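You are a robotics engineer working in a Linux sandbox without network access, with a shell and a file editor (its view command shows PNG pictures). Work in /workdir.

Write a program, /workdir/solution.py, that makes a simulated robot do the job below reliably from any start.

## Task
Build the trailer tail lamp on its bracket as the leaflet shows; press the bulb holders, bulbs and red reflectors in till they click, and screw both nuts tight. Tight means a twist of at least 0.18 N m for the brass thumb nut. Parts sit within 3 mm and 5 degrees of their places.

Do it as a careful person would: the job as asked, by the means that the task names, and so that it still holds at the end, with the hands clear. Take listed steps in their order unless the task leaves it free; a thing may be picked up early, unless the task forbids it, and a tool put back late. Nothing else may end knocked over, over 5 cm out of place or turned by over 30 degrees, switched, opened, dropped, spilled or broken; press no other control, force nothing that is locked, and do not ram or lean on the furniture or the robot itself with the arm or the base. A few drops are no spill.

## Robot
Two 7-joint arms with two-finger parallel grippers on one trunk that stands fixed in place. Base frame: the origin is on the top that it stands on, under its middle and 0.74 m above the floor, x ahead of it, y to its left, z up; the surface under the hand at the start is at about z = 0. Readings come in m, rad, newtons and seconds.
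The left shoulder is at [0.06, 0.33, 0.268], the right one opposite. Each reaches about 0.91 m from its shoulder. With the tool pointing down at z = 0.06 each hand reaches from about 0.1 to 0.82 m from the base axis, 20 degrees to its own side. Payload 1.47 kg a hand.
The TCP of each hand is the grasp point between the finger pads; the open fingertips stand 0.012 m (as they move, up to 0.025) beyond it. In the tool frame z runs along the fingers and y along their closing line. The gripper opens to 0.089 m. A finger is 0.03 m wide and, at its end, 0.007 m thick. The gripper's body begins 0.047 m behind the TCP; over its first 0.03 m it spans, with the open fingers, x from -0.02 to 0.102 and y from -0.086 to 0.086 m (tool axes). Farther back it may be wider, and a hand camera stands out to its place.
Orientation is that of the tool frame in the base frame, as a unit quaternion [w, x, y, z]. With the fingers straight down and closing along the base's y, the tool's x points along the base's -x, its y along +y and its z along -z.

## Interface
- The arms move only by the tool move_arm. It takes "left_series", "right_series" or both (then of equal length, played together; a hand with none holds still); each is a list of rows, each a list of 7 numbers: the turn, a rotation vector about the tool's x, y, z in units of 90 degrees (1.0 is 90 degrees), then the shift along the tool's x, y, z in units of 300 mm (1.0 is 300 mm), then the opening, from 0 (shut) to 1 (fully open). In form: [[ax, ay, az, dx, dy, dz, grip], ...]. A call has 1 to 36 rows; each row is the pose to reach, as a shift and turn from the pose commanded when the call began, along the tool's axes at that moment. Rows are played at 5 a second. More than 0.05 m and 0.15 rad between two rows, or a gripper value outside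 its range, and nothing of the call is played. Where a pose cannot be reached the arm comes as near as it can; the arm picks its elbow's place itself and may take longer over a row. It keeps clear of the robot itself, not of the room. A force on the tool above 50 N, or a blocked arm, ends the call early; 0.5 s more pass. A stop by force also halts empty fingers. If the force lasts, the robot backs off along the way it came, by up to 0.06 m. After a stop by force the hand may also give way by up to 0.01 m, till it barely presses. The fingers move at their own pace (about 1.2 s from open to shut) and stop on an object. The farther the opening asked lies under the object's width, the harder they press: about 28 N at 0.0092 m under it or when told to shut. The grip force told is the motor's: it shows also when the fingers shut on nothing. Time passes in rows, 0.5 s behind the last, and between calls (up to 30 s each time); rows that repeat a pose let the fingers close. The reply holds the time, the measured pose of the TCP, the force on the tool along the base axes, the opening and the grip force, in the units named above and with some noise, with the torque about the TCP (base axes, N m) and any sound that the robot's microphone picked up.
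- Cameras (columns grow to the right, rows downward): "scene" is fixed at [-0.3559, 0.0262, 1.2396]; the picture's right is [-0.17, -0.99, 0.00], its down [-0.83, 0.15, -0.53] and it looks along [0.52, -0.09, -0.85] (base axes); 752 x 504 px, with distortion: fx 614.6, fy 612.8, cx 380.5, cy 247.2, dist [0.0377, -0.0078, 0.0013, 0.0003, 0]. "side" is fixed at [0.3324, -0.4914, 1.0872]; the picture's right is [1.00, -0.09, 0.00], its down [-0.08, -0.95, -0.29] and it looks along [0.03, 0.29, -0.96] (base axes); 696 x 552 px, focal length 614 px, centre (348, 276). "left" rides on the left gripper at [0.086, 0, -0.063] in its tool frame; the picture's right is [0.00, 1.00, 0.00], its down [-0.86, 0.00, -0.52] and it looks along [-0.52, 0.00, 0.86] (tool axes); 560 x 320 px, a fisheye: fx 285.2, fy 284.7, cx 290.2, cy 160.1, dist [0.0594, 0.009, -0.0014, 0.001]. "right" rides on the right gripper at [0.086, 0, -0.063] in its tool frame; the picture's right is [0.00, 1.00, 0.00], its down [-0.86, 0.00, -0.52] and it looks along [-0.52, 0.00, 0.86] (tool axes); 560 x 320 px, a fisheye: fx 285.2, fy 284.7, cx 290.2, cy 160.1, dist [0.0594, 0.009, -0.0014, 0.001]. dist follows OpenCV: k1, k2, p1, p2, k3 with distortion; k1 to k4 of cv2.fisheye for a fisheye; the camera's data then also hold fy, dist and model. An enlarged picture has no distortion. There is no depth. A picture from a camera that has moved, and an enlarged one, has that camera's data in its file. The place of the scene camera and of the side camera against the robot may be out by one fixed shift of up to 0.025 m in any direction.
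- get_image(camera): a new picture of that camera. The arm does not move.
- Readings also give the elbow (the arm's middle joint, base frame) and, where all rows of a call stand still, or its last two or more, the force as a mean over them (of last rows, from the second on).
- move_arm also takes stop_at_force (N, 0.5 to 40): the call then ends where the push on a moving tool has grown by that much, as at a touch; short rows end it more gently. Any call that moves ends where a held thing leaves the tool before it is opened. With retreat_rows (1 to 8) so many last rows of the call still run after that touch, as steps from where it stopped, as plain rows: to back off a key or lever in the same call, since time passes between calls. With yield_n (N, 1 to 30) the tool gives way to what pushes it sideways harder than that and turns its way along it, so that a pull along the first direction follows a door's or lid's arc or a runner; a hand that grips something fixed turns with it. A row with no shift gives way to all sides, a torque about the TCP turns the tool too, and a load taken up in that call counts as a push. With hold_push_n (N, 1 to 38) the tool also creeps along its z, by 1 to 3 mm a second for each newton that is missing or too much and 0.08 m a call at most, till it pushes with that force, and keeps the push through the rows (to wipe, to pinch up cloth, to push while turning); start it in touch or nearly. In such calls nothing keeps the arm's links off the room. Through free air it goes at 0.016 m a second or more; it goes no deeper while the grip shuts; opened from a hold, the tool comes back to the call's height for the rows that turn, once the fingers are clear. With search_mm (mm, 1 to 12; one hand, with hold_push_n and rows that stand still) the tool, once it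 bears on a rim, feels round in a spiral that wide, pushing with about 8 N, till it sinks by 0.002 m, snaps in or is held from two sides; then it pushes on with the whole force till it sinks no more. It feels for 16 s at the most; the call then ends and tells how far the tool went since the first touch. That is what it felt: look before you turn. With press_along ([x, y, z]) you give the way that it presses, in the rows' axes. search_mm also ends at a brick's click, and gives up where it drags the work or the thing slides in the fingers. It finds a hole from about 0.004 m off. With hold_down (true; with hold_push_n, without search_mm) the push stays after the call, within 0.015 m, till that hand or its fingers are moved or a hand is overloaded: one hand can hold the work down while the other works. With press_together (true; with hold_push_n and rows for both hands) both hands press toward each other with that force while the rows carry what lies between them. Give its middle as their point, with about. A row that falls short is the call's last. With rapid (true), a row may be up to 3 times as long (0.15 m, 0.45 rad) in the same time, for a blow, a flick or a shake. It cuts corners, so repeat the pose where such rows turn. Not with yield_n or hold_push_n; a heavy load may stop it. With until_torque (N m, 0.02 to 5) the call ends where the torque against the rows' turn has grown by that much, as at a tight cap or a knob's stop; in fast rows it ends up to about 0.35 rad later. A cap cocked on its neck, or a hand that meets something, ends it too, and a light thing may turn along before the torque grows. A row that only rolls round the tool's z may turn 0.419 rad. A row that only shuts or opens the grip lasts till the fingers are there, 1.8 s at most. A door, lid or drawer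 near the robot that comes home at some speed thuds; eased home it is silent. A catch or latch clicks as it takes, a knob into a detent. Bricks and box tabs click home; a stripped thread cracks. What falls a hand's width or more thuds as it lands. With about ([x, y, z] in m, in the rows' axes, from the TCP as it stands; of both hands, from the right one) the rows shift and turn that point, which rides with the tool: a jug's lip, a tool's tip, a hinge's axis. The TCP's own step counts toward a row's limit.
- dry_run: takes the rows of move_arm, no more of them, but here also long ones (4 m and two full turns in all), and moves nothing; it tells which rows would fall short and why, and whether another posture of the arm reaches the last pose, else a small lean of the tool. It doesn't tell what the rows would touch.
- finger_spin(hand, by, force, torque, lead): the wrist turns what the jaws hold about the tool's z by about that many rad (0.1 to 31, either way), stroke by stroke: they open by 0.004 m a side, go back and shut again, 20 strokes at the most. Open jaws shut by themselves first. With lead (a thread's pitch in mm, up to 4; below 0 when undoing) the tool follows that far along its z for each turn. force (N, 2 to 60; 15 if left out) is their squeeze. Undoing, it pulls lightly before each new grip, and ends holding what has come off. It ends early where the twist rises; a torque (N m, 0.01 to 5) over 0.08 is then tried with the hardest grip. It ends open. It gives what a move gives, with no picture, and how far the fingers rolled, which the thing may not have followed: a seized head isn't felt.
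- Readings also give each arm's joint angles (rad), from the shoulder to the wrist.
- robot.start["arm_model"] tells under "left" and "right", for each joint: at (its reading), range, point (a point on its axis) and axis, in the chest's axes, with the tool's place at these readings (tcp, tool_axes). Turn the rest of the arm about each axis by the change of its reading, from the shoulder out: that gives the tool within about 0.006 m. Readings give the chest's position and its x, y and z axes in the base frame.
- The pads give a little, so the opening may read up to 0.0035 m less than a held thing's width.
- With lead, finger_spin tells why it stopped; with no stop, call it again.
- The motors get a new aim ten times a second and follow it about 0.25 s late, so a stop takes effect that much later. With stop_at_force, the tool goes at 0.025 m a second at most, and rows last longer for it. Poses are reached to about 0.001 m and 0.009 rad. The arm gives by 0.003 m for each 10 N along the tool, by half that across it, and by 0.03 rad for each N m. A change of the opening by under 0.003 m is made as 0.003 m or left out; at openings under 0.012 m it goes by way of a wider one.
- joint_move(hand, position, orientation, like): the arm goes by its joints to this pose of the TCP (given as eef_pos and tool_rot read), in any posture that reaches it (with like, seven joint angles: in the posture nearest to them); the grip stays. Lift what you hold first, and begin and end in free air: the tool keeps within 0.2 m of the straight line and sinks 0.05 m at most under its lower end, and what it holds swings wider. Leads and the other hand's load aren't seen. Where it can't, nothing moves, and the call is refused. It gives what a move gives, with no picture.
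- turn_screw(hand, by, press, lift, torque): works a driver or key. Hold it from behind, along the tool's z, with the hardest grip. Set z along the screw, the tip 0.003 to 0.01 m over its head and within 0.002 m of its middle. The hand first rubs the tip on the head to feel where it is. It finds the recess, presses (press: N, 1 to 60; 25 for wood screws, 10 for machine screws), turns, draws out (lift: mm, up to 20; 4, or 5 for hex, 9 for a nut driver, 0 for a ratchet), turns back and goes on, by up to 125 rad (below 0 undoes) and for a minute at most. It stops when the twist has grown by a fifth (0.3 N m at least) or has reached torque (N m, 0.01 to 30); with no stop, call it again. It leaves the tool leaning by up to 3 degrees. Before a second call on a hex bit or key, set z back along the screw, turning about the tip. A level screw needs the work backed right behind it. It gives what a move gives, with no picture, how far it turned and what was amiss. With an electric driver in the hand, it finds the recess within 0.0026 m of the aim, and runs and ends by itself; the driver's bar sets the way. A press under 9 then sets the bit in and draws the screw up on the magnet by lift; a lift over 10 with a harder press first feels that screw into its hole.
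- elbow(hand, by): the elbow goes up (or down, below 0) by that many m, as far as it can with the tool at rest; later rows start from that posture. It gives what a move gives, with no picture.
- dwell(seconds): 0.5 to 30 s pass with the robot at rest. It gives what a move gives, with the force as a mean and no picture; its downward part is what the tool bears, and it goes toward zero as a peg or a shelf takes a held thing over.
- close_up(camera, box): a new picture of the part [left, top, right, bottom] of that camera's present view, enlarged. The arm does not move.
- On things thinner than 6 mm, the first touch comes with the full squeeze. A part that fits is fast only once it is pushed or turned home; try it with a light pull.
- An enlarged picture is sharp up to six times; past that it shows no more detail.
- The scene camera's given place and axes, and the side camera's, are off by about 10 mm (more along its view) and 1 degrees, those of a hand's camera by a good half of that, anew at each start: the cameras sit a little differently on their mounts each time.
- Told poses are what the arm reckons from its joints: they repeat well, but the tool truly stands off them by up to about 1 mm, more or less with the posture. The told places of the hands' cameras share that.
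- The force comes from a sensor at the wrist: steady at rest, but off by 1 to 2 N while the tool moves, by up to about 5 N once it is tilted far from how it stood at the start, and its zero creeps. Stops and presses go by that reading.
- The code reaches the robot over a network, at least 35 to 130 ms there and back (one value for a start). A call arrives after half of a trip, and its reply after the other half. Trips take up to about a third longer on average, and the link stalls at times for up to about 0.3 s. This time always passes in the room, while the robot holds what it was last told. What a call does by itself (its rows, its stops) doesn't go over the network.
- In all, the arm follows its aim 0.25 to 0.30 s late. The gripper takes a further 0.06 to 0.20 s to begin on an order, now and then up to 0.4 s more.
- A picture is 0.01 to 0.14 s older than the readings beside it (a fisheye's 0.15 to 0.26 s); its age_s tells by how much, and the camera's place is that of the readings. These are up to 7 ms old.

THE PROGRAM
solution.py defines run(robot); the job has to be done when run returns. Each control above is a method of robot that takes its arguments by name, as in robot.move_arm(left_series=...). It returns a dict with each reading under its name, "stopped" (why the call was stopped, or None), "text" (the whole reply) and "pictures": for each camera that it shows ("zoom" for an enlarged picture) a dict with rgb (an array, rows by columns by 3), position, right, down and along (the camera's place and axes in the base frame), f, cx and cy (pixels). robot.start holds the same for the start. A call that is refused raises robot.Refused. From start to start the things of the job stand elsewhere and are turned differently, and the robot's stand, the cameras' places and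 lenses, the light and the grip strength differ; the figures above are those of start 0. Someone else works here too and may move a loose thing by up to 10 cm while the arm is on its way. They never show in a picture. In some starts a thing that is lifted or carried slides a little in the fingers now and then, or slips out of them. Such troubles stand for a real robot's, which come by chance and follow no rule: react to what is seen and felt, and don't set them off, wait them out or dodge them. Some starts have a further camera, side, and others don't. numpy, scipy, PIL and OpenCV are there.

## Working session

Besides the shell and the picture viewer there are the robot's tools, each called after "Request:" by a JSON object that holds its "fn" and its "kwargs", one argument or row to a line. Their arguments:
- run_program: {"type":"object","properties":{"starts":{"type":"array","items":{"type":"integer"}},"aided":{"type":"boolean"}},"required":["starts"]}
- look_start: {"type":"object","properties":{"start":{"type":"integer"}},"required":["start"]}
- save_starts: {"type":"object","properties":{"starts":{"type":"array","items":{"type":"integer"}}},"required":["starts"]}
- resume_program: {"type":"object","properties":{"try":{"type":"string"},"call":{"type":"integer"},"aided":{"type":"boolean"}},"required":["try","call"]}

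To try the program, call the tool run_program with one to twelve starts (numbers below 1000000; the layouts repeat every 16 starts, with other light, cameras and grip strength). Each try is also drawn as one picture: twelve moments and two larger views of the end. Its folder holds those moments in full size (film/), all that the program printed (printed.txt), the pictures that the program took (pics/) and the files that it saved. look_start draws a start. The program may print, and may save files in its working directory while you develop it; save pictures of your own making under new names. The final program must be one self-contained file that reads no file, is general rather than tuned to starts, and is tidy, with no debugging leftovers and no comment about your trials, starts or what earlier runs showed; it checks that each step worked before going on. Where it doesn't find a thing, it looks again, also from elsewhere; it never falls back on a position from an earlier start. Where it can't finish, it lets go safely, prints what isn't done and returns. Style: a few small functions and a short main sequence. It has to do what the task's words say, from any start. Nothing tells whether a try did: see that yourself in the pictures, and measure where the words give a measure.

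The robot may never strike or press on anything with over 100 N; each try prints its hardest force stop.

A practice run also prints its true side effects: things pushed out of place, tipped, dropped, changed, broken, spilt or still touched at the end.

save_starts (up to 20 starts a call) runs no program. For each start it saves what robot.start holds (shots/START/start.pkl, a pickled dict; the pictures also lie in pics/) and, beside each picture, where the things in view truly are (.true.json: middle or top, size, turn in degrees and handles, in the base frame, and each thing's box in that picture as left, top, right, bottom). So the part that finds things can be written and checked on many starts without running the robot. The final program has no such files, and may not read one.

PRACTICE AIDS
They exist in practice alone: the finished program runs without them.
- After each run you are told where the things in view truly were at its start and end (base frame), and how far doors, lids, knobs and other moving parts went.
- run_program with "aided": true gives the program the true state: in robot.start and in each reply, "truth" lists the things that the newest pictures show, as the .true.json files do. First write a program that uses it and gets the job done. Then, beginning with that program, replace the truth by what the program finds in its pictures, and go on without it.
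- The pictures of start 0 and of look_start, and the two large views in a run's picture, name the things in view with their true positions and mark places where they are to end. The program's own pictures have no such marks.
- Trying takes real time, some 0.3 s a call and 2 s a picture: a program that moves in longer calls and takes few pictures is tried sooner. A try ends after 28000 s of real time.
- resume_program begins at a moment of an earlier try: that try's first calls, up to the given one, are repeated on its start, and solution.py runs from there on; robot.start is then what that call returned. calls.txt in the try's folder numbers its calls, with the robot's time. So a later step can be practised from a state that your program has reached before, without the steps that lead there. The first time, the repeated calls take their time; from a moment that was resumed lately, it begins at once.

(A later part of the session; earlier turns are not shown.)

```bash
cd /workdir; wc -l src/*.py; cat src/10_geometry.py src/20_robot.py src/30_motion.py
```

```text
  181 src/10_geometry.py
  112 src/20_robot.py
  257 src/30_motion.py
  121 src/40_looking.py
  254 src/50_shapes.py
  116 src/60_seeing.py
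  254 src/70_world.py
  196 src/80_planning.py
  231 src/85_handling.py
   93 src/89_main.py
 1815 total
import itertools
from contextlib import suppress
from dataclasses import dataclass, field
from functools import cached_property, lru_cache

import cv2
import numpy as np
from scipy.optimize import least_squares
from scipy.sparse.csgraph import dijkstra
from scipy.spatial.transform import Rotation

UP = np.array([0.0, 0.0, 1.0])
FULL_OPEN = 0.089


class Trouble(Exception):
    """A step did not work out."""


class OutOfReach(Trouble):
    """An arm stopped short of where it was sent."""


class Stuck(Exception):
    """The job cannot go on."""


# ---------------------------------------------------------------- geometry

def unit(v):
    return v / (np.linalg.norm(v, axis=-1, keepdims=True) + 1e-12)


def turn(vector):
    return Rotation.from_rotvec(vector).as_matrix()


def turn_vector(matrix):
    return Rotation.from_matrix(matrix).as_rotvec()


def heading(v):
    return np.arctan2(v[1], v[0])


def level(yaw):
    return np.stack([np.cos(yaw), np.sin(yaw), 0.0 * yaw], -1)


def around(count):
    return np.arange(count) * 2 * np.pi / count


def grid(xs, ys, step, z=0.0):
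    x, y = np.meshgrid(np.arange(xs[0], xs[1] + 1e-9, step), np.arange(ys[0], ys[1] + 1e-9, step))
    return np.c_[x.ravel(), y.ravel(), np.full(x.size, z)]


@dataclass
class Pose:
    """A frame: its origin p and its axes as the columns of R."""
    p: np.ndarray
    R: np.ndarray = field(default_factory=lambda: np.eye(3))

    def __matmul__(self, other):
        if isinstance(other, Pose):
            return Pose(self @ other.p, self.R @ other.R)
        return np.asarray(other) @ self.R.T + self.p

    def inverse(self):
        return Pose(-self.p @ self.R, self.R.T)

    def shifted(self, by):
        return Pose(self.p + by, self.R)

    def nudged(self, change):
        """Shifted by change[:3] and turned about its origin by change[3:], both in the parent's axes."""
        return Pose(self.p + change[:3], turn(change[3:]) @ self.R)

    def spun(self, angle):
        """Turned about its own z."""
        return Pose(self.p, self.R @ turn(UP * angle))

    @property
    def yaw(self):
        return heading(self.R[:, 0])

    @property
    def tilt(self):
        return np.arccos(np.clip(self.R[2, 2], -1.0, 1.0))


def lies(pose):
    return abs(pose.R[2, 2]) < 0.8


def upright(p, yaw=0.0):
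    return Pose(np.array(p, float), turn(UP * yaw))


def downward(p, yaw, lean=0.0):
    """Tool pose with its camera toward yaw; a lean above 0 points the fingers that way too."""
    return Pose(np.array(p, float), turn(UP * yaw) @ np.diag([1.0, -1.0, -1.0]) @ turn([0.0, lean, 0.0]))


@dataclass
class Block:
    """An obstacle: a box of given half sizes, grown sideways by a radius."""
    pose: Pose
    half: tuple
    radius: float = 0.0

    def distance(self, points):
        d = np.abs((points - self.pose.p) @ self.pose.R) - self.half
        flat = np.maximum(d[..., :2], 0.0)
        side = np.hypot(flat[..., 0], flat[..., 1]) + np.minimum(d[..., :2].max(-1), 0.0) - self.radius
        return np.hypot(np.maximum(side, 0.0), np.maximum(d[..., 2], 0.0)) + np.minimum(np.maximum(side, d[..., 2]), 0.0)

    @property
    def top(self):
        return self.pose.p[2] + self.half[2]

    def under(self, points):
        """For which points the block is level and lies straight below or above."""
        return (self.distance(points * [1, 1, 0] + UP * self.pose.p[2]) < 0) & (abs(self.pose.R[2, 2]) > 0.998)

    @cached_property
    def faces(self):
        """Outward normals of planes that enclose the block, and how far they lie from its middle."""
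        normals = np.r_[level(around(24 if self.radius else 4)), [UP, -UP]]
        return normals @ self.pose.R.T, np.abs(normals) @ self.half + 0.99 * self.radius * (normals[:, 2] == 0)

    def hides(self, eye, points, margin=0.0):
        """Which points lie behind the block, grown by a margin, as seen from the eye."""
        normals, limits = self.faces
        rate = normals @ (points - eye).T + 1e-12
        reach = (limits + margin - normals @ (eye - self.pose.p))[:, None] / rate
        return np.where(rate < 0, reach, 0.0).max(0) < np.where(rate > 0, reach, 1.0).min(0, initial=1.0)


def block(frame, xs, ys, zs, radius=0.0):
    span = np.array([xs, ys, zs], float)
    return Block(frame @ Pose(span.mean(1)), np.ptp(span, axis=1) / 2, radius)


def post(p, radius, height):
    return block(upright(p), (0, 0), (0, 0), (0, height), radius)


def gap(balls, blocks):
    """Least distance from each set of balls (..., n, [x y z r]) to the blocks, 0.1 m at most."""
    least = np.full(balls.shape[:-2], 0.1)
    for b in blocks:
        near = np.abs(balls[..., :3] - b.pose.p).max(-1) - balls[..., 3] < np.linalg.norm(b.half) + b.radius + 0.1
        if near.any():
            d = np.full(near.shape, 0.1)
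            d[near] = b.distance(balls[near][:, :3]) - balls[near][:, 3]
            least = np.minimum(least, d.min(-1))
    return least


def ball_gap(balls, others):
    """Least distance from each set of balls to another set (one for all, or one each)."""
    d = np.linalg.norm(balls[..., :, None, :3] - others[..., None, :, :3], axis=-1)
    return (d - balls[..., :, None, 3] - others[..., None, :, 3]).min((-1, -2))


def ball_row(a, b, radius, count):
    return [[*p, radius] for p in np.linspace(a, b, count)]


def balls_hide(balls, eye, points):
    """Which points lie behind any of the balls, as seen from the eye."""
    centres, hidden = balls[:, :3] - eye, []
    ranges = np.linalg.norm(centres, axis=1)
    for sight in np.array_split(points - eye, 1 + len(points) // 4000):
        behind = np.linalg.norm(sight, axis=1, keepdims=True) > ranges - balls[:, 3]
        hidden.append(((unit(sight) @ centres.T > np.sqrt(np.maximum(ranges ** 2 - balls[:, 3] ** 2, 0.0))) & behind).any(1))
    return np.concatenate(hidden)


# ---------------------------------------------------------------- the robot's shape and kinematics

def tip_reach(opening):
    """How far the fingertips stand beyond the TCP."""
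    return np.sqrt(0.055 ** 2 - (0.0355 - (FULL_OPEN - opening) / 2) ** 2) - 0.030


def hand_balls(opening):
    """The gripper, its camera and the wrist as balls in the tool frame."""
    tip, half, k = tip_reach(opening), opening / 2, opening / FULL_OPEN
    balls = [[0.088, 0, -0.075, 0.022], [0.055, 0, -0.11, 0.014], [-0.04, 0, -0.1, 0.024]]
    balls += ball_row([0, -0.028, -0.07], [0, 0.028, -0.07], 0.026, 3)
    balls += ball_row([0, -0.02, -0.11], [0, 0.02, -0.11], 0.034, 2)
    balls += ball_row([0, 0, -0.15], [0, 0, -0.255], 0.046, 4)
    for s in (-1, 1):
        balls += ball_row([-0.0115, s * (half + 0.0035), tip - 0.0035], [0.0115, s * (half + 0.0035), tip - 0.0035], 0.0038, 5)
        for back in (0.016, 0.028, 0.04):
            balls += ball_row([-0.009, s * (half + 0.0065), tip - back], [0.009, s * (half + 0.0065), tip - back], 0.0072, 3)
        balls += ball_row([0, s * (half + 0.011), tip - 0.046], [0, s * (0.048 + 0.03 * k), -0.036 - 0.031 * k], 0.011, 3)
    return np.array(balls)


def robot_blocks():
    """The parts of the robot that stand still: the mast and the feet of the arms."""
    origin = upright([0, 0, 0])
    blocks = [post([0, 0, 0], 0.05, 0.085), block(origin, (-0.115, 0.075), (-0.035, 0.035), (0.085, 0.11)),
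              block(Pose(np.array([0, 0, 0.11]), turn([0, -0.272, 0])), (0, 0), (0, 0), (0, 0.65), 0.035),
              block(origin, (-0.2, -0.06), (-0.09, 0.09), (0.74, 0.92))]
    for y in (-0.33, 0.33):
        blocks += [post([0.06, y, 0], 0.064, 0.012), post([0.06, y, 0], 0.047, 0.2),
                   block(upright([0.06, y, 0]), (-0.085, 0), (-0.025, 0.025), (0.015, 0.055))]
    return blocks


FOOT_GUARDS = np.array([[x, y, z, 0.07] for y in (-0.33, 0.33) for x, z in ((0.075, 0.061), (0.06, 0.169), (0.03, 0.05))])


def raised(pose, height):
    """A pose lifted by a height: straight up, or slanting away from an arm's foot that is close by."""
    away = min((pose.p - FOOT_GUARDS[:, :3]) * [1, 1, 0], key=np.linalg.norm)
    return pose.shifted(height * (UP + 0.25 * unit(away) * (np.linalg.norm(away) < 0.11)))


class Chain:
    """Kinematics of one arm, for many postures at once."""

    def __init__(self, model, chest):
        self.at, (self.low, self.high) = np.array(model["at"]), np.array(model["range"]).T
        self.points, self.axes = np.array(model["point"]) + chest, unit(np.array(model["axis"]))
        self.tool = Pose(np.array(model["tcp"]) + chest, Rotation.from_matrix(np.array(model["tool_axes"]).T).as_matrix())
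        self.shoulder, self.sense = self.points[0], np.sign(self.axes[0, 2])
        shoulder, _, upper, elbow, wrist = self.points[:5]
        fore = wrist + self.axes[4] * ((elbow - wrist) @ self.axes[4])
        self.links = [(0, ball_row(shoulder - 0.03 * self.axes[1], shoulder + 0.03 * self.axes[1], 0.062, 2)),
                      (1, ball_row(shoulder * 0.7 + upper * 0.3, upper * 0.8 + shoulder * 0.2, 0.062, 3)),
                      (2, [[*elbow, 0.08]]),
                      (3, ball_row(fore * 0.8 + wrist * 0.2, fore * 0.2 + wrist * 0.8, 0.056, 4)),
                      (4, [[*wrist, 0.058]])]

    def motions(self, q):
        """How each link has moved from the model's posture: turns (n, 7, 3, 3) and shifts (n, 7, 3)."""
        R, t, turns, shifts = np.eye(3), np.zeros(3), [], []
        for point, axis, angle in zip(self.points, self.axes, (q - self.at).T):
            step = turn(angle[:, None] * axis)
            t = t + (R @ (point - step @ point)[..., None])[..., 0]
            R = R @ step
            turns.append(R)
            shifts.append(t)
        return np.stack(turns, 1), np.stack(shifts, 1)

    def poses(self, q):
        turns, shifts = self.motions(q)
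        return [Pose(t, R) @ self.tool for R, t in zip(turns[:, 6], shifts[:, 6])]

    def balls(self, q, carried):
        """The arm's balls, followed by those given in the tool frame, for each posture."""
        R, t = self.motions(q)
        groups = self.links + [(6, np.c_[self.tool @ carried[:, :3], carried[:, 3]])]
        link = np.concatenate([[k] * len(b) for k, b in groups])
        rest = np.concatenate([b for _, b in groups])
        centres = np.einsum("nkij,kj->nki", R[:, link], rest[:, :3]) + t[:, link]
        return np.concatenate([centres, np.broadcast_to(rest[:, 3:], centres.shape[:2] + (1,))], -1)

    def solve(self, poses, q, keep_swivel=False):
        """Postures for the tool poses, near the guesses q; and which of them are true."""
        p, R, q = np.array([a.p for a in poses]), np.array([a.R for a in poses]), np.array(q, float)
        for _ in range(30):
            turns, shifts = self.motions(q)
            tcp = turns[:, 6] @ self.tool.p + shifts[:, 6]
            miss = np.c_[p - tcp, 0.3 * turn_vector(R @ (turns[:, 6] @ self.tool.R).transpose(0, 2, 1))]
            axes = np.einsum("nkij,kj->nki", turns, self.axes)
            points = np.einsum("nkij,kj->nki", turns, self.points) + shifts
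            J = np.concatenate([np.cross(axes, tcp[:, None] - points), 0.3 * axes], -1)
            J[:, 2] *= not keep_swivel
            step = (J @ np.linalg.solve(J.transpose(0, 2, 1) @ J + 1e-4 * np.eye(6), miss[..., None]))[..., 0]
            if np.abs(step).max() < 1e-5:
                break
            q += step / np.maximum(1.0, np.abs(step).max(1, keepdims=True) / 0.5)
            q[:, ::2] = (q[:, ::2] + np.pi) % (2 * np.pi) - np.pi
            q[:, 1::2] = np.clip(q[:, 1::2], self.low[1::2] + 0.06, self.high[1::2] - 0.06)
        return q, (np.linalg.norm(miss, axis=1) < 5e-4) & (np.abs(q[:, ::2]) < self.high[::2] - [0.06, 0.06, 0.06, 0.12]).all(1)

    def guesses(self, pose, swivels):
        """Rough elbow-up postures for a tool pose; close to the arm's foot, also with the wrist turned over."""
        wrist = pose.p - 0.2 * pose.R[:, 2] - self.shoulder
        base, roll = self.sense * heading(wrist), self.sense * (heading(wrist) - pose.yaw)
        found = [[base - 0.7 * s, -0.1, s, 2.0, 0.0, 1.1, roll] for s in swivels]
        if np.hypot(*wrist[:2]) < 0.23:
            found += [[base - 1.25 * s, -0.1, 1.25 * s, 2.75, np.pi, -0.6, roll + np.pi] for s in swivels if s]
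        return found


# ---------------------------------------------------------------- moving the arms

JOINT_WEIGHTS = np.array([1.0, 1.0, 1.0, 1.0, 0.7, 0.7, 0.35])
MOST_FOLDED = 2.92  # with its elbow bent further, an arm swings it about
ON_THE_WAY = np.array([0.015, 0.004, 0.05])  # room kept from things, from the robot and from the table


class Cell:
    """The robot, its newest readings and what is known to stand around it."""

    def __init__(self, robot):
        self.robot, self.reading, self.random = robot, robot.start, np.random.default_rng(0)
        self.own, self.keep_out, self.lamp, self.parts, self.hunches, self.clicks = robot_blocks(), {}, None, [], [], 0
        self.arms = [Arm(self, "left"), Arm(self, "right")]

    def call(self, control, **arguments):
        reply = getattr(self.robot, control)(**arguments)
        if "left_eef_pos" in reply:
            self.reading = reply
        self.clicks += any(line.startswith("heard") and ("snap" in line or "click" in line) for line in reply["text"].splitlines())
        return reply

    def blocks(self, but=()):
        """The blocks of all things whose places are known."""
        return [b for part in self.parts if part.pose and part not in but for b in part.kind.shape.blocks(part.pose)]


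class Arm:
    """One arm. Once it has a rest posture, it waits there whenever the other arm works."""

    def __init__(self, cell, name):
        self.cell, self.name, start = cell, name, cell.robot.start
        self.chain = Chain(start["arm_model"][name], np.array(start["chest position"]))
        self.camera_error, self.asked, self.aim = Pose(np.zeros(3)), FULL_OPEN, self.pose
        self.plan = self.load = self.in_hand = self.hover = self.rest = None
        self.resting, self.shunned = False, np.full((1, 7), 9.0)

    def read(self, what):
        return np.array(self.cell.reading[f"{self.name}_{what}"])

    @property
    def other(self):
        return self.cell.arms[self.name == "left"]

    @property
    def pose(self):
        return Pose(self.read("eef_pos"), Rotation.from_quat(np.roll(self.read("tool_rot"), -1)).as_matrix())

    @property
    def opening(self):
        return float(np.clip(self.read("gripper_width"), 0.0, FULL_OPEN))

    @property
    def joints(self):
        return self.read("joint angles")

    @property
    def force(self):
        return self.read("mean force" if f"{self.name}_mean force" in self.cell.reading else "contact_force")

    def carried(self):
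        """The balls of the hand and of what it holds, in the tool frame."""
        hand = hand_balls(self.opening)
        return hand if self.load is None else np.r_[hand, self.load.kind.shape.balls(self.in_hand)]

    def clearance(self, q, carried, but=()):
        """For each posture, the room that is left to the things around, to the robot itself and to the table."""
        balls = self.chain.balls(q, carried)
        waiting = self.other.joints if self.other.rest is None else self.other.rest
        other = self.other.chain.balls(waiting[None], hand_balls(FULL_OPEN))[0]
        big, own = balls[0, :, 3] > 0.02, balls[0, :, 3] > 0.003
        guards = np.r_[FOOT_GUARDS, [[*self.other.chain.shoulder, 0.143]]]
        robot = [gap(balls[:, 2:], self.cell.own), ball_gap(balls[:, 5:][:, own[5:]], guards) + 0.002,
                 ball_gap(balls[:, big], other[other[:, 3] > 0.02]) - 0.051, ball_gap(balls[:, 10:][:, big[10:]], balls[:, :4]) - 0.005]
        things = gap(balls, [*self.cell.blocks(but), *self.cell.keep_out.values()])
        return np.c_[things, np.min(robot, 0), (balls[..., 2] - balls[..., 3]).min(1)]

    def postures(self, poses, swivels=(0.0, 0.5, -0.5, 1.0, -1.0)):
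        """The postures that reach the poses, and the number of the pose that each belongs to."""
        numbers, rough = zip(*[(k, q) for k, pose in enumerate(poses) for q in self.chain.guesses(pose, swivels)])
        q, true = self.chain.solve([poses[k] for k in numbers], rough, keep_swivel=True)
        true &= q[:, 3] < MOST_FOLDED
        return q[true], np.array(numbers)[true]

    def awkwardness(self, q):
        """A cost for postures that are twisted, folded, stretched, near a stop or like one that could not be reached."""
        to_stop = np.minimum(q - self.chain.low, self.chain.high - q).min(1)
        like_shunned = np.clip(1 - np.linalg.norm((q[:, None] - self.shunned) * JOINT_WEIGHTS, axis=2) / 0.8, 0, 1).sum(1)
        folded = np.maximum(0, q[:, 3] - 2.8) * np.maximum(0, q[:, 5] - 0.6)
        return (0.3 * np.abs(q[:, 2]) + 0.05 * q[:, 4] ** 2 + 15 * folded + np.maximum(0, 0.9 - q[:, 3])
                + 2 * np.maximum(0, 0.3 - to_stop) + 4 * like_shunned)

    def distance(self, q):
        return np.linalg.norm((q - self.joints) * JOINT_WEIGHTS, axis=1)

    def waypoints(self, ends):
        """Clear postures to pass through between two ends: above and round them, between them and over the table."""
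        random, foot = self.cell.random, self.chain.shoulder * [1, 1, 0]
        shifts = np.r_[np.outer([0.04, 0.08, 0.15, 0.25], UP), random.uniform([-0.1, -0.15, -0.03], [0.25, 0.15, 0.15], (40, 3))]
        near = [(pose.shifted(shift), q) for pose, q in zip(self.chain.poses(ends), ends) for shift in shifts]
        spots = [downward(foot + level(a) * r + UP * (0.11 + 0.4 * z ** 2), a + roll)
                 for a, r, z, roll in random.uniform([-2.6, 0.22, 0.0, -2.6], [2.6, 0.6, 1.0, 2.6], (80, 4))]
        between = ends[0] + np.outer(np.clip(random.uniform(-0.5, 1.5, 140), 0, 1), ends[1] - ends[0])
        q = np.r_[self.chain.solve(*zip(*near))[0], self.postures(spots, (0.0,))[0],
                  between + random.normal(0, 0.25, between.shape) + [0, -0.1, 0, 0, 0, 0.1, 0]]
        q = q[((q > self.chain.low + 0.05) & (q < self.chain.high - 0.05)).all(1)]
        return q[(self.clearance(q, self.carried()) > ON_THE_WAY + 0.005).all(1)]

    def route(self, goal):
        """Postures that lead to the goal with nothing in between, or None. A load is kept low."""
        carried, nodes = self.carried(), np.array([self.joints, goal])
        ends = self.clearance(nodes, carried)

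        @lru_cache(None)
        def free(a, b):
            steps = np.linspace(nodes[a], nodes[b], 3 + int(np.abs(nodes[a] - nodes[b]) @ JOINT_WEIGHTS / 0.06))
            need = np.min([ON_THE_WAY] + [np.minimum(0.8 * ends[k], ends[k]) - 0.002 for k in (a, b) if k < 2], 0)
            return (self.clearance(steps, carried) > need).all()

        if free(0, 1):
            return [goal]
        nodes = np.r_[nodes, self.waypoints(nodes)]
        height = np.array([pose.p[2] for pose in self.chain.poses(nodes)]) * (4.0 if self.load else 0.0)
        apart = np.linalg.norm((nodes[:, None] - nodes) * JOINT_WEIGHTS, axis=2)
        near = np.argsort(np.argsort(apart)) < np.where(np.arange(len(nodes)) < 2, 40, 16)[:, None]
        cost = (near | near.T) * (apart + 0.1) * (1 + height[:, None] + height)
        while True:
            before, way = dijkstra(cost, indices=0, return_predecessors=True)[1], [1]
            while way[0] > 0:
                way.insert(0, before[way[0]])
            if way[0] < 0:
                return None
            blocked = [(a, b) for a, b in zip(way, way[1:]) if not free(a, b)]
            for a, b in blocked:
                cost[a, b] = cost[b, a] = 0.0
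            if not blocked:
                legs = [0]
                while legs[-1] != 1:
                    legs.append(next(b for b in way[::-1] if free(legs[-1], b)))
                return list(nodes[legs[1:]])

    def jump(self, posture):
        """Go by the joints to a posture, if the tool runs nearly straight on the way and the robot agrees."""
        poses = self.chain.poses(np.linspace(self.joints, posture, 9))
        path, goal = np.array([pose.p for pose in poses]), poses[-1]
        if np.abs(path - np.linspace(path[0], path[-1], 9)).max() > 0.12 or path[:, 2].min() < path[[0, -1], 2].min() - 0.035:
            return False
        try:
            reply = self.cell.call("joint_move", hand=self.name, position=goal.p.tolist(), like=posture.tolist(),
                                   orientation=np.roll(Rotation.from_matrix(goal.R).as_quat(), 1).tolist())
        except self.cell.robot.Refused:
            return False
        if self.heed(reply, goal)["stopped"]:
            raise Trouble(f"the {self.name} arm was stopped on its way")
        return True

    def swing(self, goal):
        """Go straight by the joints to a posture, in shorter legs where need be; False where the arm went astray."""
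        start, done, share = self.joints, 0.0, 1.0
        self.resting, self.hover = False, None
        while done < 1:
            posture = start + (goal - start) * (done + share)
            if not self.jump(posture):
                if share * np.abs(goal - start).max() > 0.25:
                    share /= 2
                    continue
                self.move(self.chain.poses(posture[None])[0])
            if self.distance(posture[None])[0] > 0.7:
                if np.linalg.norm(self.chain.poses(goal[None])[0].p - self.pose.p) < 0.03 and np.abs(goal - posture)[6] < 0.8:
                    self.move(self.chain.poses(goal[None])[0])
                return False
            done += share
        return True

    def stands_for(self, posture):
        """Whether the arm is clear of everything and holds the tool just as that posture would."""
        miss = self.chain.poses(posture[None])[0].inverse() @ self.pose
        close = np.linalg.norm(np.r_[miss.p, 0.1 * turn_vector(miss.R)]) < 0.005
        return close and self.clearance(self.joints[None], self.carried())[0, 0] > ON_THE_WAY[0]

    def travel(self, goal, tries=3):
        """Go to a posture round whatever is in the way; False where there is no way."""
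        if self.other.rest is not None and not self.other.resting:
            self.other.park()
        for _ in range(tries):
            way = self.route(goal)
            with suppress(OutOfReach):
                if way and (all(self.swing(node) for node in way) or self.stands_for(goal)):
                    self.hover = self.aim
                    return True
        self.shun(goal)
        return False

    def shun(self, posture):
        self.shunned = np.r_[self.shunned, [posture]]

    def park(self):
        if not self.travel(self.rest, tries=5):
            raise Trouble(f"the {self.name} arm finds no way out of the other's way")
        self.resting = True

    def choose_rest(self):
        """Settle on a raised posture to wait in, turned away from the other arm as far as there is room."""
        outward = np.sign(self.chain.shoulder[1]) * self.chain.sense
        q = np.array([[outward * a, -0.5, 0.0, 1.3, 0.0, 1.7, 0.0] for a in np.arange(-0.5, 0.6, 0.1)])
        free = np.logical_and.accumulate(self.clearance(q, self.carried())[:, 0] > 0.04)
        self.rest = q[max(free.sum() - 1, 0)]
        self.park()

    def heed(self, reply, goal):
        """Keep track of where the arm was sent, and notice when its load is gone or it falls short."""
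        short = "out of reach" in reply["text"]
        self.aim = self.pose if reply["stopped"] or short or goal is None else goal
        if self.load and (self.opening < self.load.kind.grip.width / 2 or "left the tool" in (reply["stopped"] or "")):
            part, self.load = self.load, None
            part.last_seen = self.pose @ self.in_hand.p
            raise Trouble(f"the {part} slipped out of the fingers")
        if short and goal and np.linalg.norm(goal.p - self.pose.p) > 0.003:
            self.shun(self.joints)
            raise OutOfReach(f"the {self.name} arm cannot get there")
        return reply

    def rows(self, goal, step):
        shift, spin = (goal.p - self.aim.p) @ self.aim.R, turn_vector(self.aim.R.T @ goal.R)
        count = int(min(32, max(np.linalg.norm(shift) / step, np.linalg.norm(spin) / 0.12))) + 1
        return [[*(spin * k / (np.pi / 2)), *(shift * k / 0.3), self.asked / FULL_OPEN] for k in np.arange(1, count + 1) / count]

    def move(self, goal, step=0.03, linger=0, **options):
        """Go straight to a pose, in rows of about the given length."""
        rows = self.rows(goal, step)
        reply = self.cell.call("move_arm", **{self.name + "_series": np.array(rows + rows[-1:] * linger).tolist()}, **options)
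        return self.heed(reply, None if "hold_push_n" in options else goal)

    def correct(self, goal):
        """Take out what the arm misses a pose by."""
        for share in (0.9, 0.6):
            miss = np.r_[goal.p - self.pose.p, turn_vector(goal.R @ self.pose.R.T)]
            if np.linalg.norm(miss * [1, 1, 0.5, 0.05, 0.05, 0.1]) > 0.0005:
                self.move(self.aim.nudged(share * miss))

    def home_in(self, goal):
        self.move(goal, 0.012)
        self.correct(goal)

    def feel(self, by, force=3.5, step=0.002):
        """Move slowly by a shift; True where the tool touched something on the way."""
        return bool(self.move(self.aim.shifted(by), step, stop_at_force=force)["stopped"])

    def push(self, force, seconds, **options):
        """Press straight down with a force, for a while."""
        return self.move(self.aim, linger=int(5 * seconds), hold_push_n=force, press_along=(-UP @ self.aim.R).tolist(), **options)

    def set_fingers(self, opening):
        self.asked = float(np.clip(opening, 0.0, FULL_OPEN))
        return self.move(self.aim, linger=1)
```

```bash
cd /workdir; cat src/80_planning.py
```

```text
# ---------------------------------------------------------------- choosing how to move a part

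HOVER = 0.07


def slant(tool):
    return np.pi - tool.tilt


def backed(tool, way):
    """A tool pose drawn back along the fingers."""
    return raised(tool, way) if slant(tool) < 0.1 else tool.shifted(-way * tool.R[:, 2])


def floor_under(kind, pose, blocks=()):
    """The part's pose above the lowest level that the fingertips may reach beside it."""
    skin = pose @ kind.shape.skin
    margin = min(0.002, np.ptp(skin[:, 2]) / 10, np.ptp(kind.shape.skin[:, 2]) / 10)
    return pose.shifted(-UP * max(ground_under(blocks, skin) + margin, skin[:, 2].min() + min(kind.grip.lowest, margin)))


def holds(grip, floors):
    """Tool poses in a part's frame that grip it well and keep the fingertips above the floors, each with a cost."""
    line, length = np.linspace(*grip.band, 24)[:, None] * UP, np.ptp(grip.band)
    offsets = grid((-0.012, 0.012), (-0.015, 0.028), 0.0005)[:, [0, 2, 1]]
    for lean in around(32)[:17]:
        axes = downward([0, 0, 0], 0, lean).R
        tips = line.mean(0) + offsets @ axes.T
        corners = tips[:, None] + oblong((-15, 15), np.array([-1, 1]) * (grip.width / MM / 2 + 12), 0)[1:] @ axes.T
        clear = np.all([(floor @ grip.frame @ corners)[..., 2].min(1) > -1e-6 for floor in floors], 0)
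        clear &= corners[..., 2].min(1) - 0.05 * max(0.0, axes[2, 2]) > grip.ever
        across, _, ahead = np.moveaxis((line - tips[:, None]) @ axes, -1, 0)
        covered = length * ((np.abs(across) < 0.013) & (ahead < -0.0005)).mean(1) * clear
        merit = covered + clear * (0.05 * offsets[:, 2] - 0.1 * np.abs(offsets[:, 0]))
        best = np.argmax(merit)
        for k in {best, *[np.argmax(merit - 9 * np.abs(offsets[:, 0] - x)) for x in (-0.009, 0.0, 0.009)]}:
            if covered[k] > min(0.004, 0.33 * length):
                hold = grip.frame @ Pose(tips[k] - tip_reach(grip.width) * axes[:, 2], axes)
                cost = max(0.0, 1 - covered[k] / min(length, 0.012)) + 20 * abs(offsets[k, 0]) + 0.8 * (k != best)
                yield from [(cost, hold), (cost, hold.spun(np.pi))]


def reach(arm, tools, back, openings, but):
    """At which of the tool poses an arm can work, coming from back(tool): numbers, costs, and postures back there."""
    hand = np.concatenate([hand_balls(opening) for opening in openings])
    hand[hand[:, 3] > 0.01, 3] += 0.003
    q, numbers = arm.postures(tools)
    deep, least, backs = q, np.ones((len(q), 3)), [back(tool).p - tool.p for tool in tools]
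    for share in (0.0, 0.1, 0.4, 1.0):
        if not len(q):
            break
        q, true = arm.chain.solve([tools[k].shifted(share * backs[k]) for k in numbers], q)
        room = arm.clearance(q, hand, but)
        true &= (room > [0.0003, 0.001, -0.0005]).all(1) & (np.abs(q - deep).max(1) < 1.0)
        q, deep, numbers, least = q[true], deep[true], numbers[true], np.minimum(least, room if share else 1.0)[true]
    tight = np.clip(1 - least[:, :2] / [0.007, 0.02], 0, 1) ** 2 @ [1.5, 1.0]
    return numbers, tight + np.maximum(arm.awkwardness(deep), arm.awkwardness(q)), q


@dataclass
class Taking:
    """One way for an arm to take a part: the tool in the part's frame as the fingers close (grab), and after (hold)."""
    cost: float
    arm: Arm
    part: Part
    grab: Pose
    hold: Pose
    width: float
    opening: float

    @cached_property
    def approaches(self):
        """The poses of the part that the arm can take it in, with costs and the postures to come from."""
        sources = self.part.kind.alike(self.part.pose, 24)
        tools = [source @ self.grab for source in sources]
        numbers, costs, postures = reach(self.arm, tools, lambda tool: backed(tool, HOVER), (self.opening, self.width), [self.part])
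        return [sources[k] for k in numbers], costs, postures


@dataclass
class Plan(Taking):
    """One pick and place: the part's poses at both ends, and the arm's postures above them."""
    source: Pose
    target: Pose
    above_source: np.ndarray
    above_target: np.ndarray


def grips(part):
    """Grips for a part, each with a cost, the pose that it counts as having (in its own frame) and a height to keep off the floor.

    One that lies may be taken aslant, as the fingers turn it straight; one that fell among things, with the very tips.
    A strip that leans counts as swung most of the way down about its low edge.
    """
    kind, pose, straight = part.kind, part.pose, Pose(np.zeros(3))
    if kind.leans(pose):
        lean = 0.65 * turn_vector(pose.R.T @ turn(UP * pose.yaw))
        straight = kind.turned(straight, lean).shifted(-pose.R[2] * abs(lean[0]) * kind.grip.width / 2)
    for cost, grip in [(0.0, kind.grip)] + [(1.5, kind.spare_grip)] * bool(kind.spare_grip):
        yield from [(cost, grip, straight, 0.0)] + [(cost + 1.5, grip, straight, 0.007)] * part.handled
    if kind.round and lies(pose):
        for skew, roll in ((0, 0.2), (0, -0.2), (0.2, 0), (-0.2, 0), (0.35, 0), (-0.35, 0), (0.5, 0), (-0.5, 0)):
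            yield 0.5 + 3 * abs(roll) + 12 * skew ** 2, kind.grip, kind.turned(straight, [skew, 0, roll]), 0.0


def takings(cell, part, stance, floor, steepest, whim):
    """The ways to take a part so that it can be put down in a stance, the best first."""
    shape, found = part.kind.shape, []
    for extra, grip, aslant, height in grips(part):
        pose, room = part.pose @ aslant, grip.width + 0.8 * np.ptp(shape.skin[:, 2]) * abs(turn_vector(aslant.R)[0]) * part.kind.round
        for cost, hold in holds(grip, [floor_under(part.kind, pose, cell.blocks([part])).shifted(-UP * height), floor]):
            slants, grazing = (slant(pose @ hold), slant(stance @ hold)), max(0.0, 0.6 + (pose @ hold @ CAMERA).R[2, 2])
            if slants[0] < 1.25 and slants[1] < steepest:
                cost += extra + slants[0] ** 2 + (1.25 * slants[1] / steepest) ** 2 + 3 * grazing * part.handled
                found += [Taking(cost + narrow + 0.3 * arm.resting + whim * cell.random.random(), arm, part, aslant @ hold, hold, grip.width, room + play)
                          for narrow, play in ((0.0, 0.018), (0.7, 0.009)) for arm in cell.arms]
    return sorted(found, key=lambda taking: taking.cost)


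def plan_move(ways, targets, extra, rise, whim):
    """The best way to bring a part to one of the target poses, or None."""
    best = None
    for way in ways:
        if best and way.cost > best.cost - 0.25:
            break
        (sources, taking, start), arm, random = way.approaches, way.arm, way.arm.cell.random
        if sources:
            tools = [target @ way.hold for target in targets]
            k, placing, end = reach(arm, tools, lambda tool: raised(tool, rise), (way.width + 0.009,), [way.part])
            total = way.cost + taking[:, None] + placing + extra[k] + 0.06 * np.linalg.norm((start[:, None] - end) * JOINT_WEIGHTS, axis=2)
            total += whim * random.random((len(sources), 1)) + whim * random.random(len(k))
            if len(k) and (not best or total.min() < best.cost):
                a, b = np.unravel_index(np.argmin(total), total.shape)
                best = Plan(total[a, b], arm, way.part, way.grab, way.hold, way.width, way.opening, sources[a], targets[k[b]], start[a], end[b])
    return best


def plan_fitting(cell, part, step, whim):
    """A move straight to the part's seat, or None."""
    targets = part.kind.alike(step.seat(cell.lamp).shifted(UP * step.play), 48)
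    ways = takings(cell, part, targets[0], upright([0, 0, -part.kind.grip.lowest]), 0.62, whim)
    return plan_move(ways, targets, np.zeros(len(targets)), max(step.entry + 0.025, 0.055), whim)


def free_spots(cell, part, seat):
    """Open places on the bench, near the part and easy for an arm that can also work at the seat; with costs."""
    spots = cell.lamp @ grid((-0.58, 0.58), (-0.33, 0.33), 0.02)
    size = np.ptp(part.kind.shape.skin, axis=0).max() / 2
    room = gap(np.c_[spots, np.full(len(spots), size)][:, None], [*cell.own, *cell.blocks([part]), *cell.keep_out.values()])
    reaches = [np.linalg.norm(np.r_[[seat.p], spots][:, :2] - arm.chain.shoulder[:2], axis=1) for arm in cell.arms]
    awkward = np.maximum(np.abs(np.array(reaches) - 0.46) - 0.17, 0)
    cost = 8 * (awkward[:, 1:] + awkward[:, :1]).min(0) + 20 * np.maximum(0, 0.06 - room) + 100 * (room < 0.012)
    cost += 10 * np.maximum(0, 0.2 - spots[:, 0]) + 1.5 * np.linalg.norm(spots - (part.middle if part.pose else seat.p), axis=1) + np.linalg.norm(spots - seat.p, axis=1)
    for _ in range(24):
        k = np.argmin(cost)
        if cost[k] < 100:
            yield spots[k], cost[k]
        cost[np.linalg.norm(spots - spots[k], axis=1) < 0.07] = np.inf


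def hard_to_raise(cell, pose):
    """A cost for a lying part whose top points where a leaning hand would have little room or reach."""
    wrist = pose.p + 0.2 * (pose.R[:, 2] + UP)
    off = min(abs(np.hypot(*(wrist - arm.chain.shoulder)[:2]) - 0.44) for arm in cell.arms)
    return 8 * max(0.0, off - 0.08) + 30 * (0.1 - gap(np.r_[wrist, 0.05][None], cell.own + cell.blocks()))


def plan_via(cell, part, step, whim, tilts):
    """The first of the moves that bring a part to its seat by way of open places, where it rests at the given tilts; or None."""
    if not tilts:
        return plan_fitting(cell, part, step, whim)
    spots, stance = list(free_spots(cell, part, step.seat(cell.lamp))), part.kind.resting(tilts[0])
    ways = takings(cell, part, stance, floor_under(part.kind, stance), 1.25, whim)
    for group in [spots[k:k + 4] for k in range(0, len(spots), 4)]:
        targets = [upright(spot, yaw) @ stance for spot, _ in group for yaw in around(12)]
        costs = np.repeat([cost for _, cost in group], 12) + [hard_to_raise(cell, target) if tilts[0] else 0.0 for target in targets]
        plan = plan_move(ways, targets, costs, 0.06, whim)
        if plan:
            here, part.pose = part.pose, plan.target
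            onward, part.pose = plan_via(cell, part, step, 0.0, tilts[1:]), here
            if onward:
                return plan
    return None


def plan_next(cell, part, step, whim):
    """The next move for a part, and whether it leads to the seat. One that has fallen over is righted in stages."""
    stages = [tilt for tilt in (0.0, part.kind.tilts[0], np.pi) if tilt < part.pose.tilt + 0.8]
    for count in range(int(part.kind.leans(part.pose)), len(stages) + 1):
        plan = plan_via(cell, part, step, whim, stages[:count][::-1])
        if plan:
            return plan, count == 0
    part.miss()
    raise Trouble(f"no arm can take the {part} from where it seems to lie")
```

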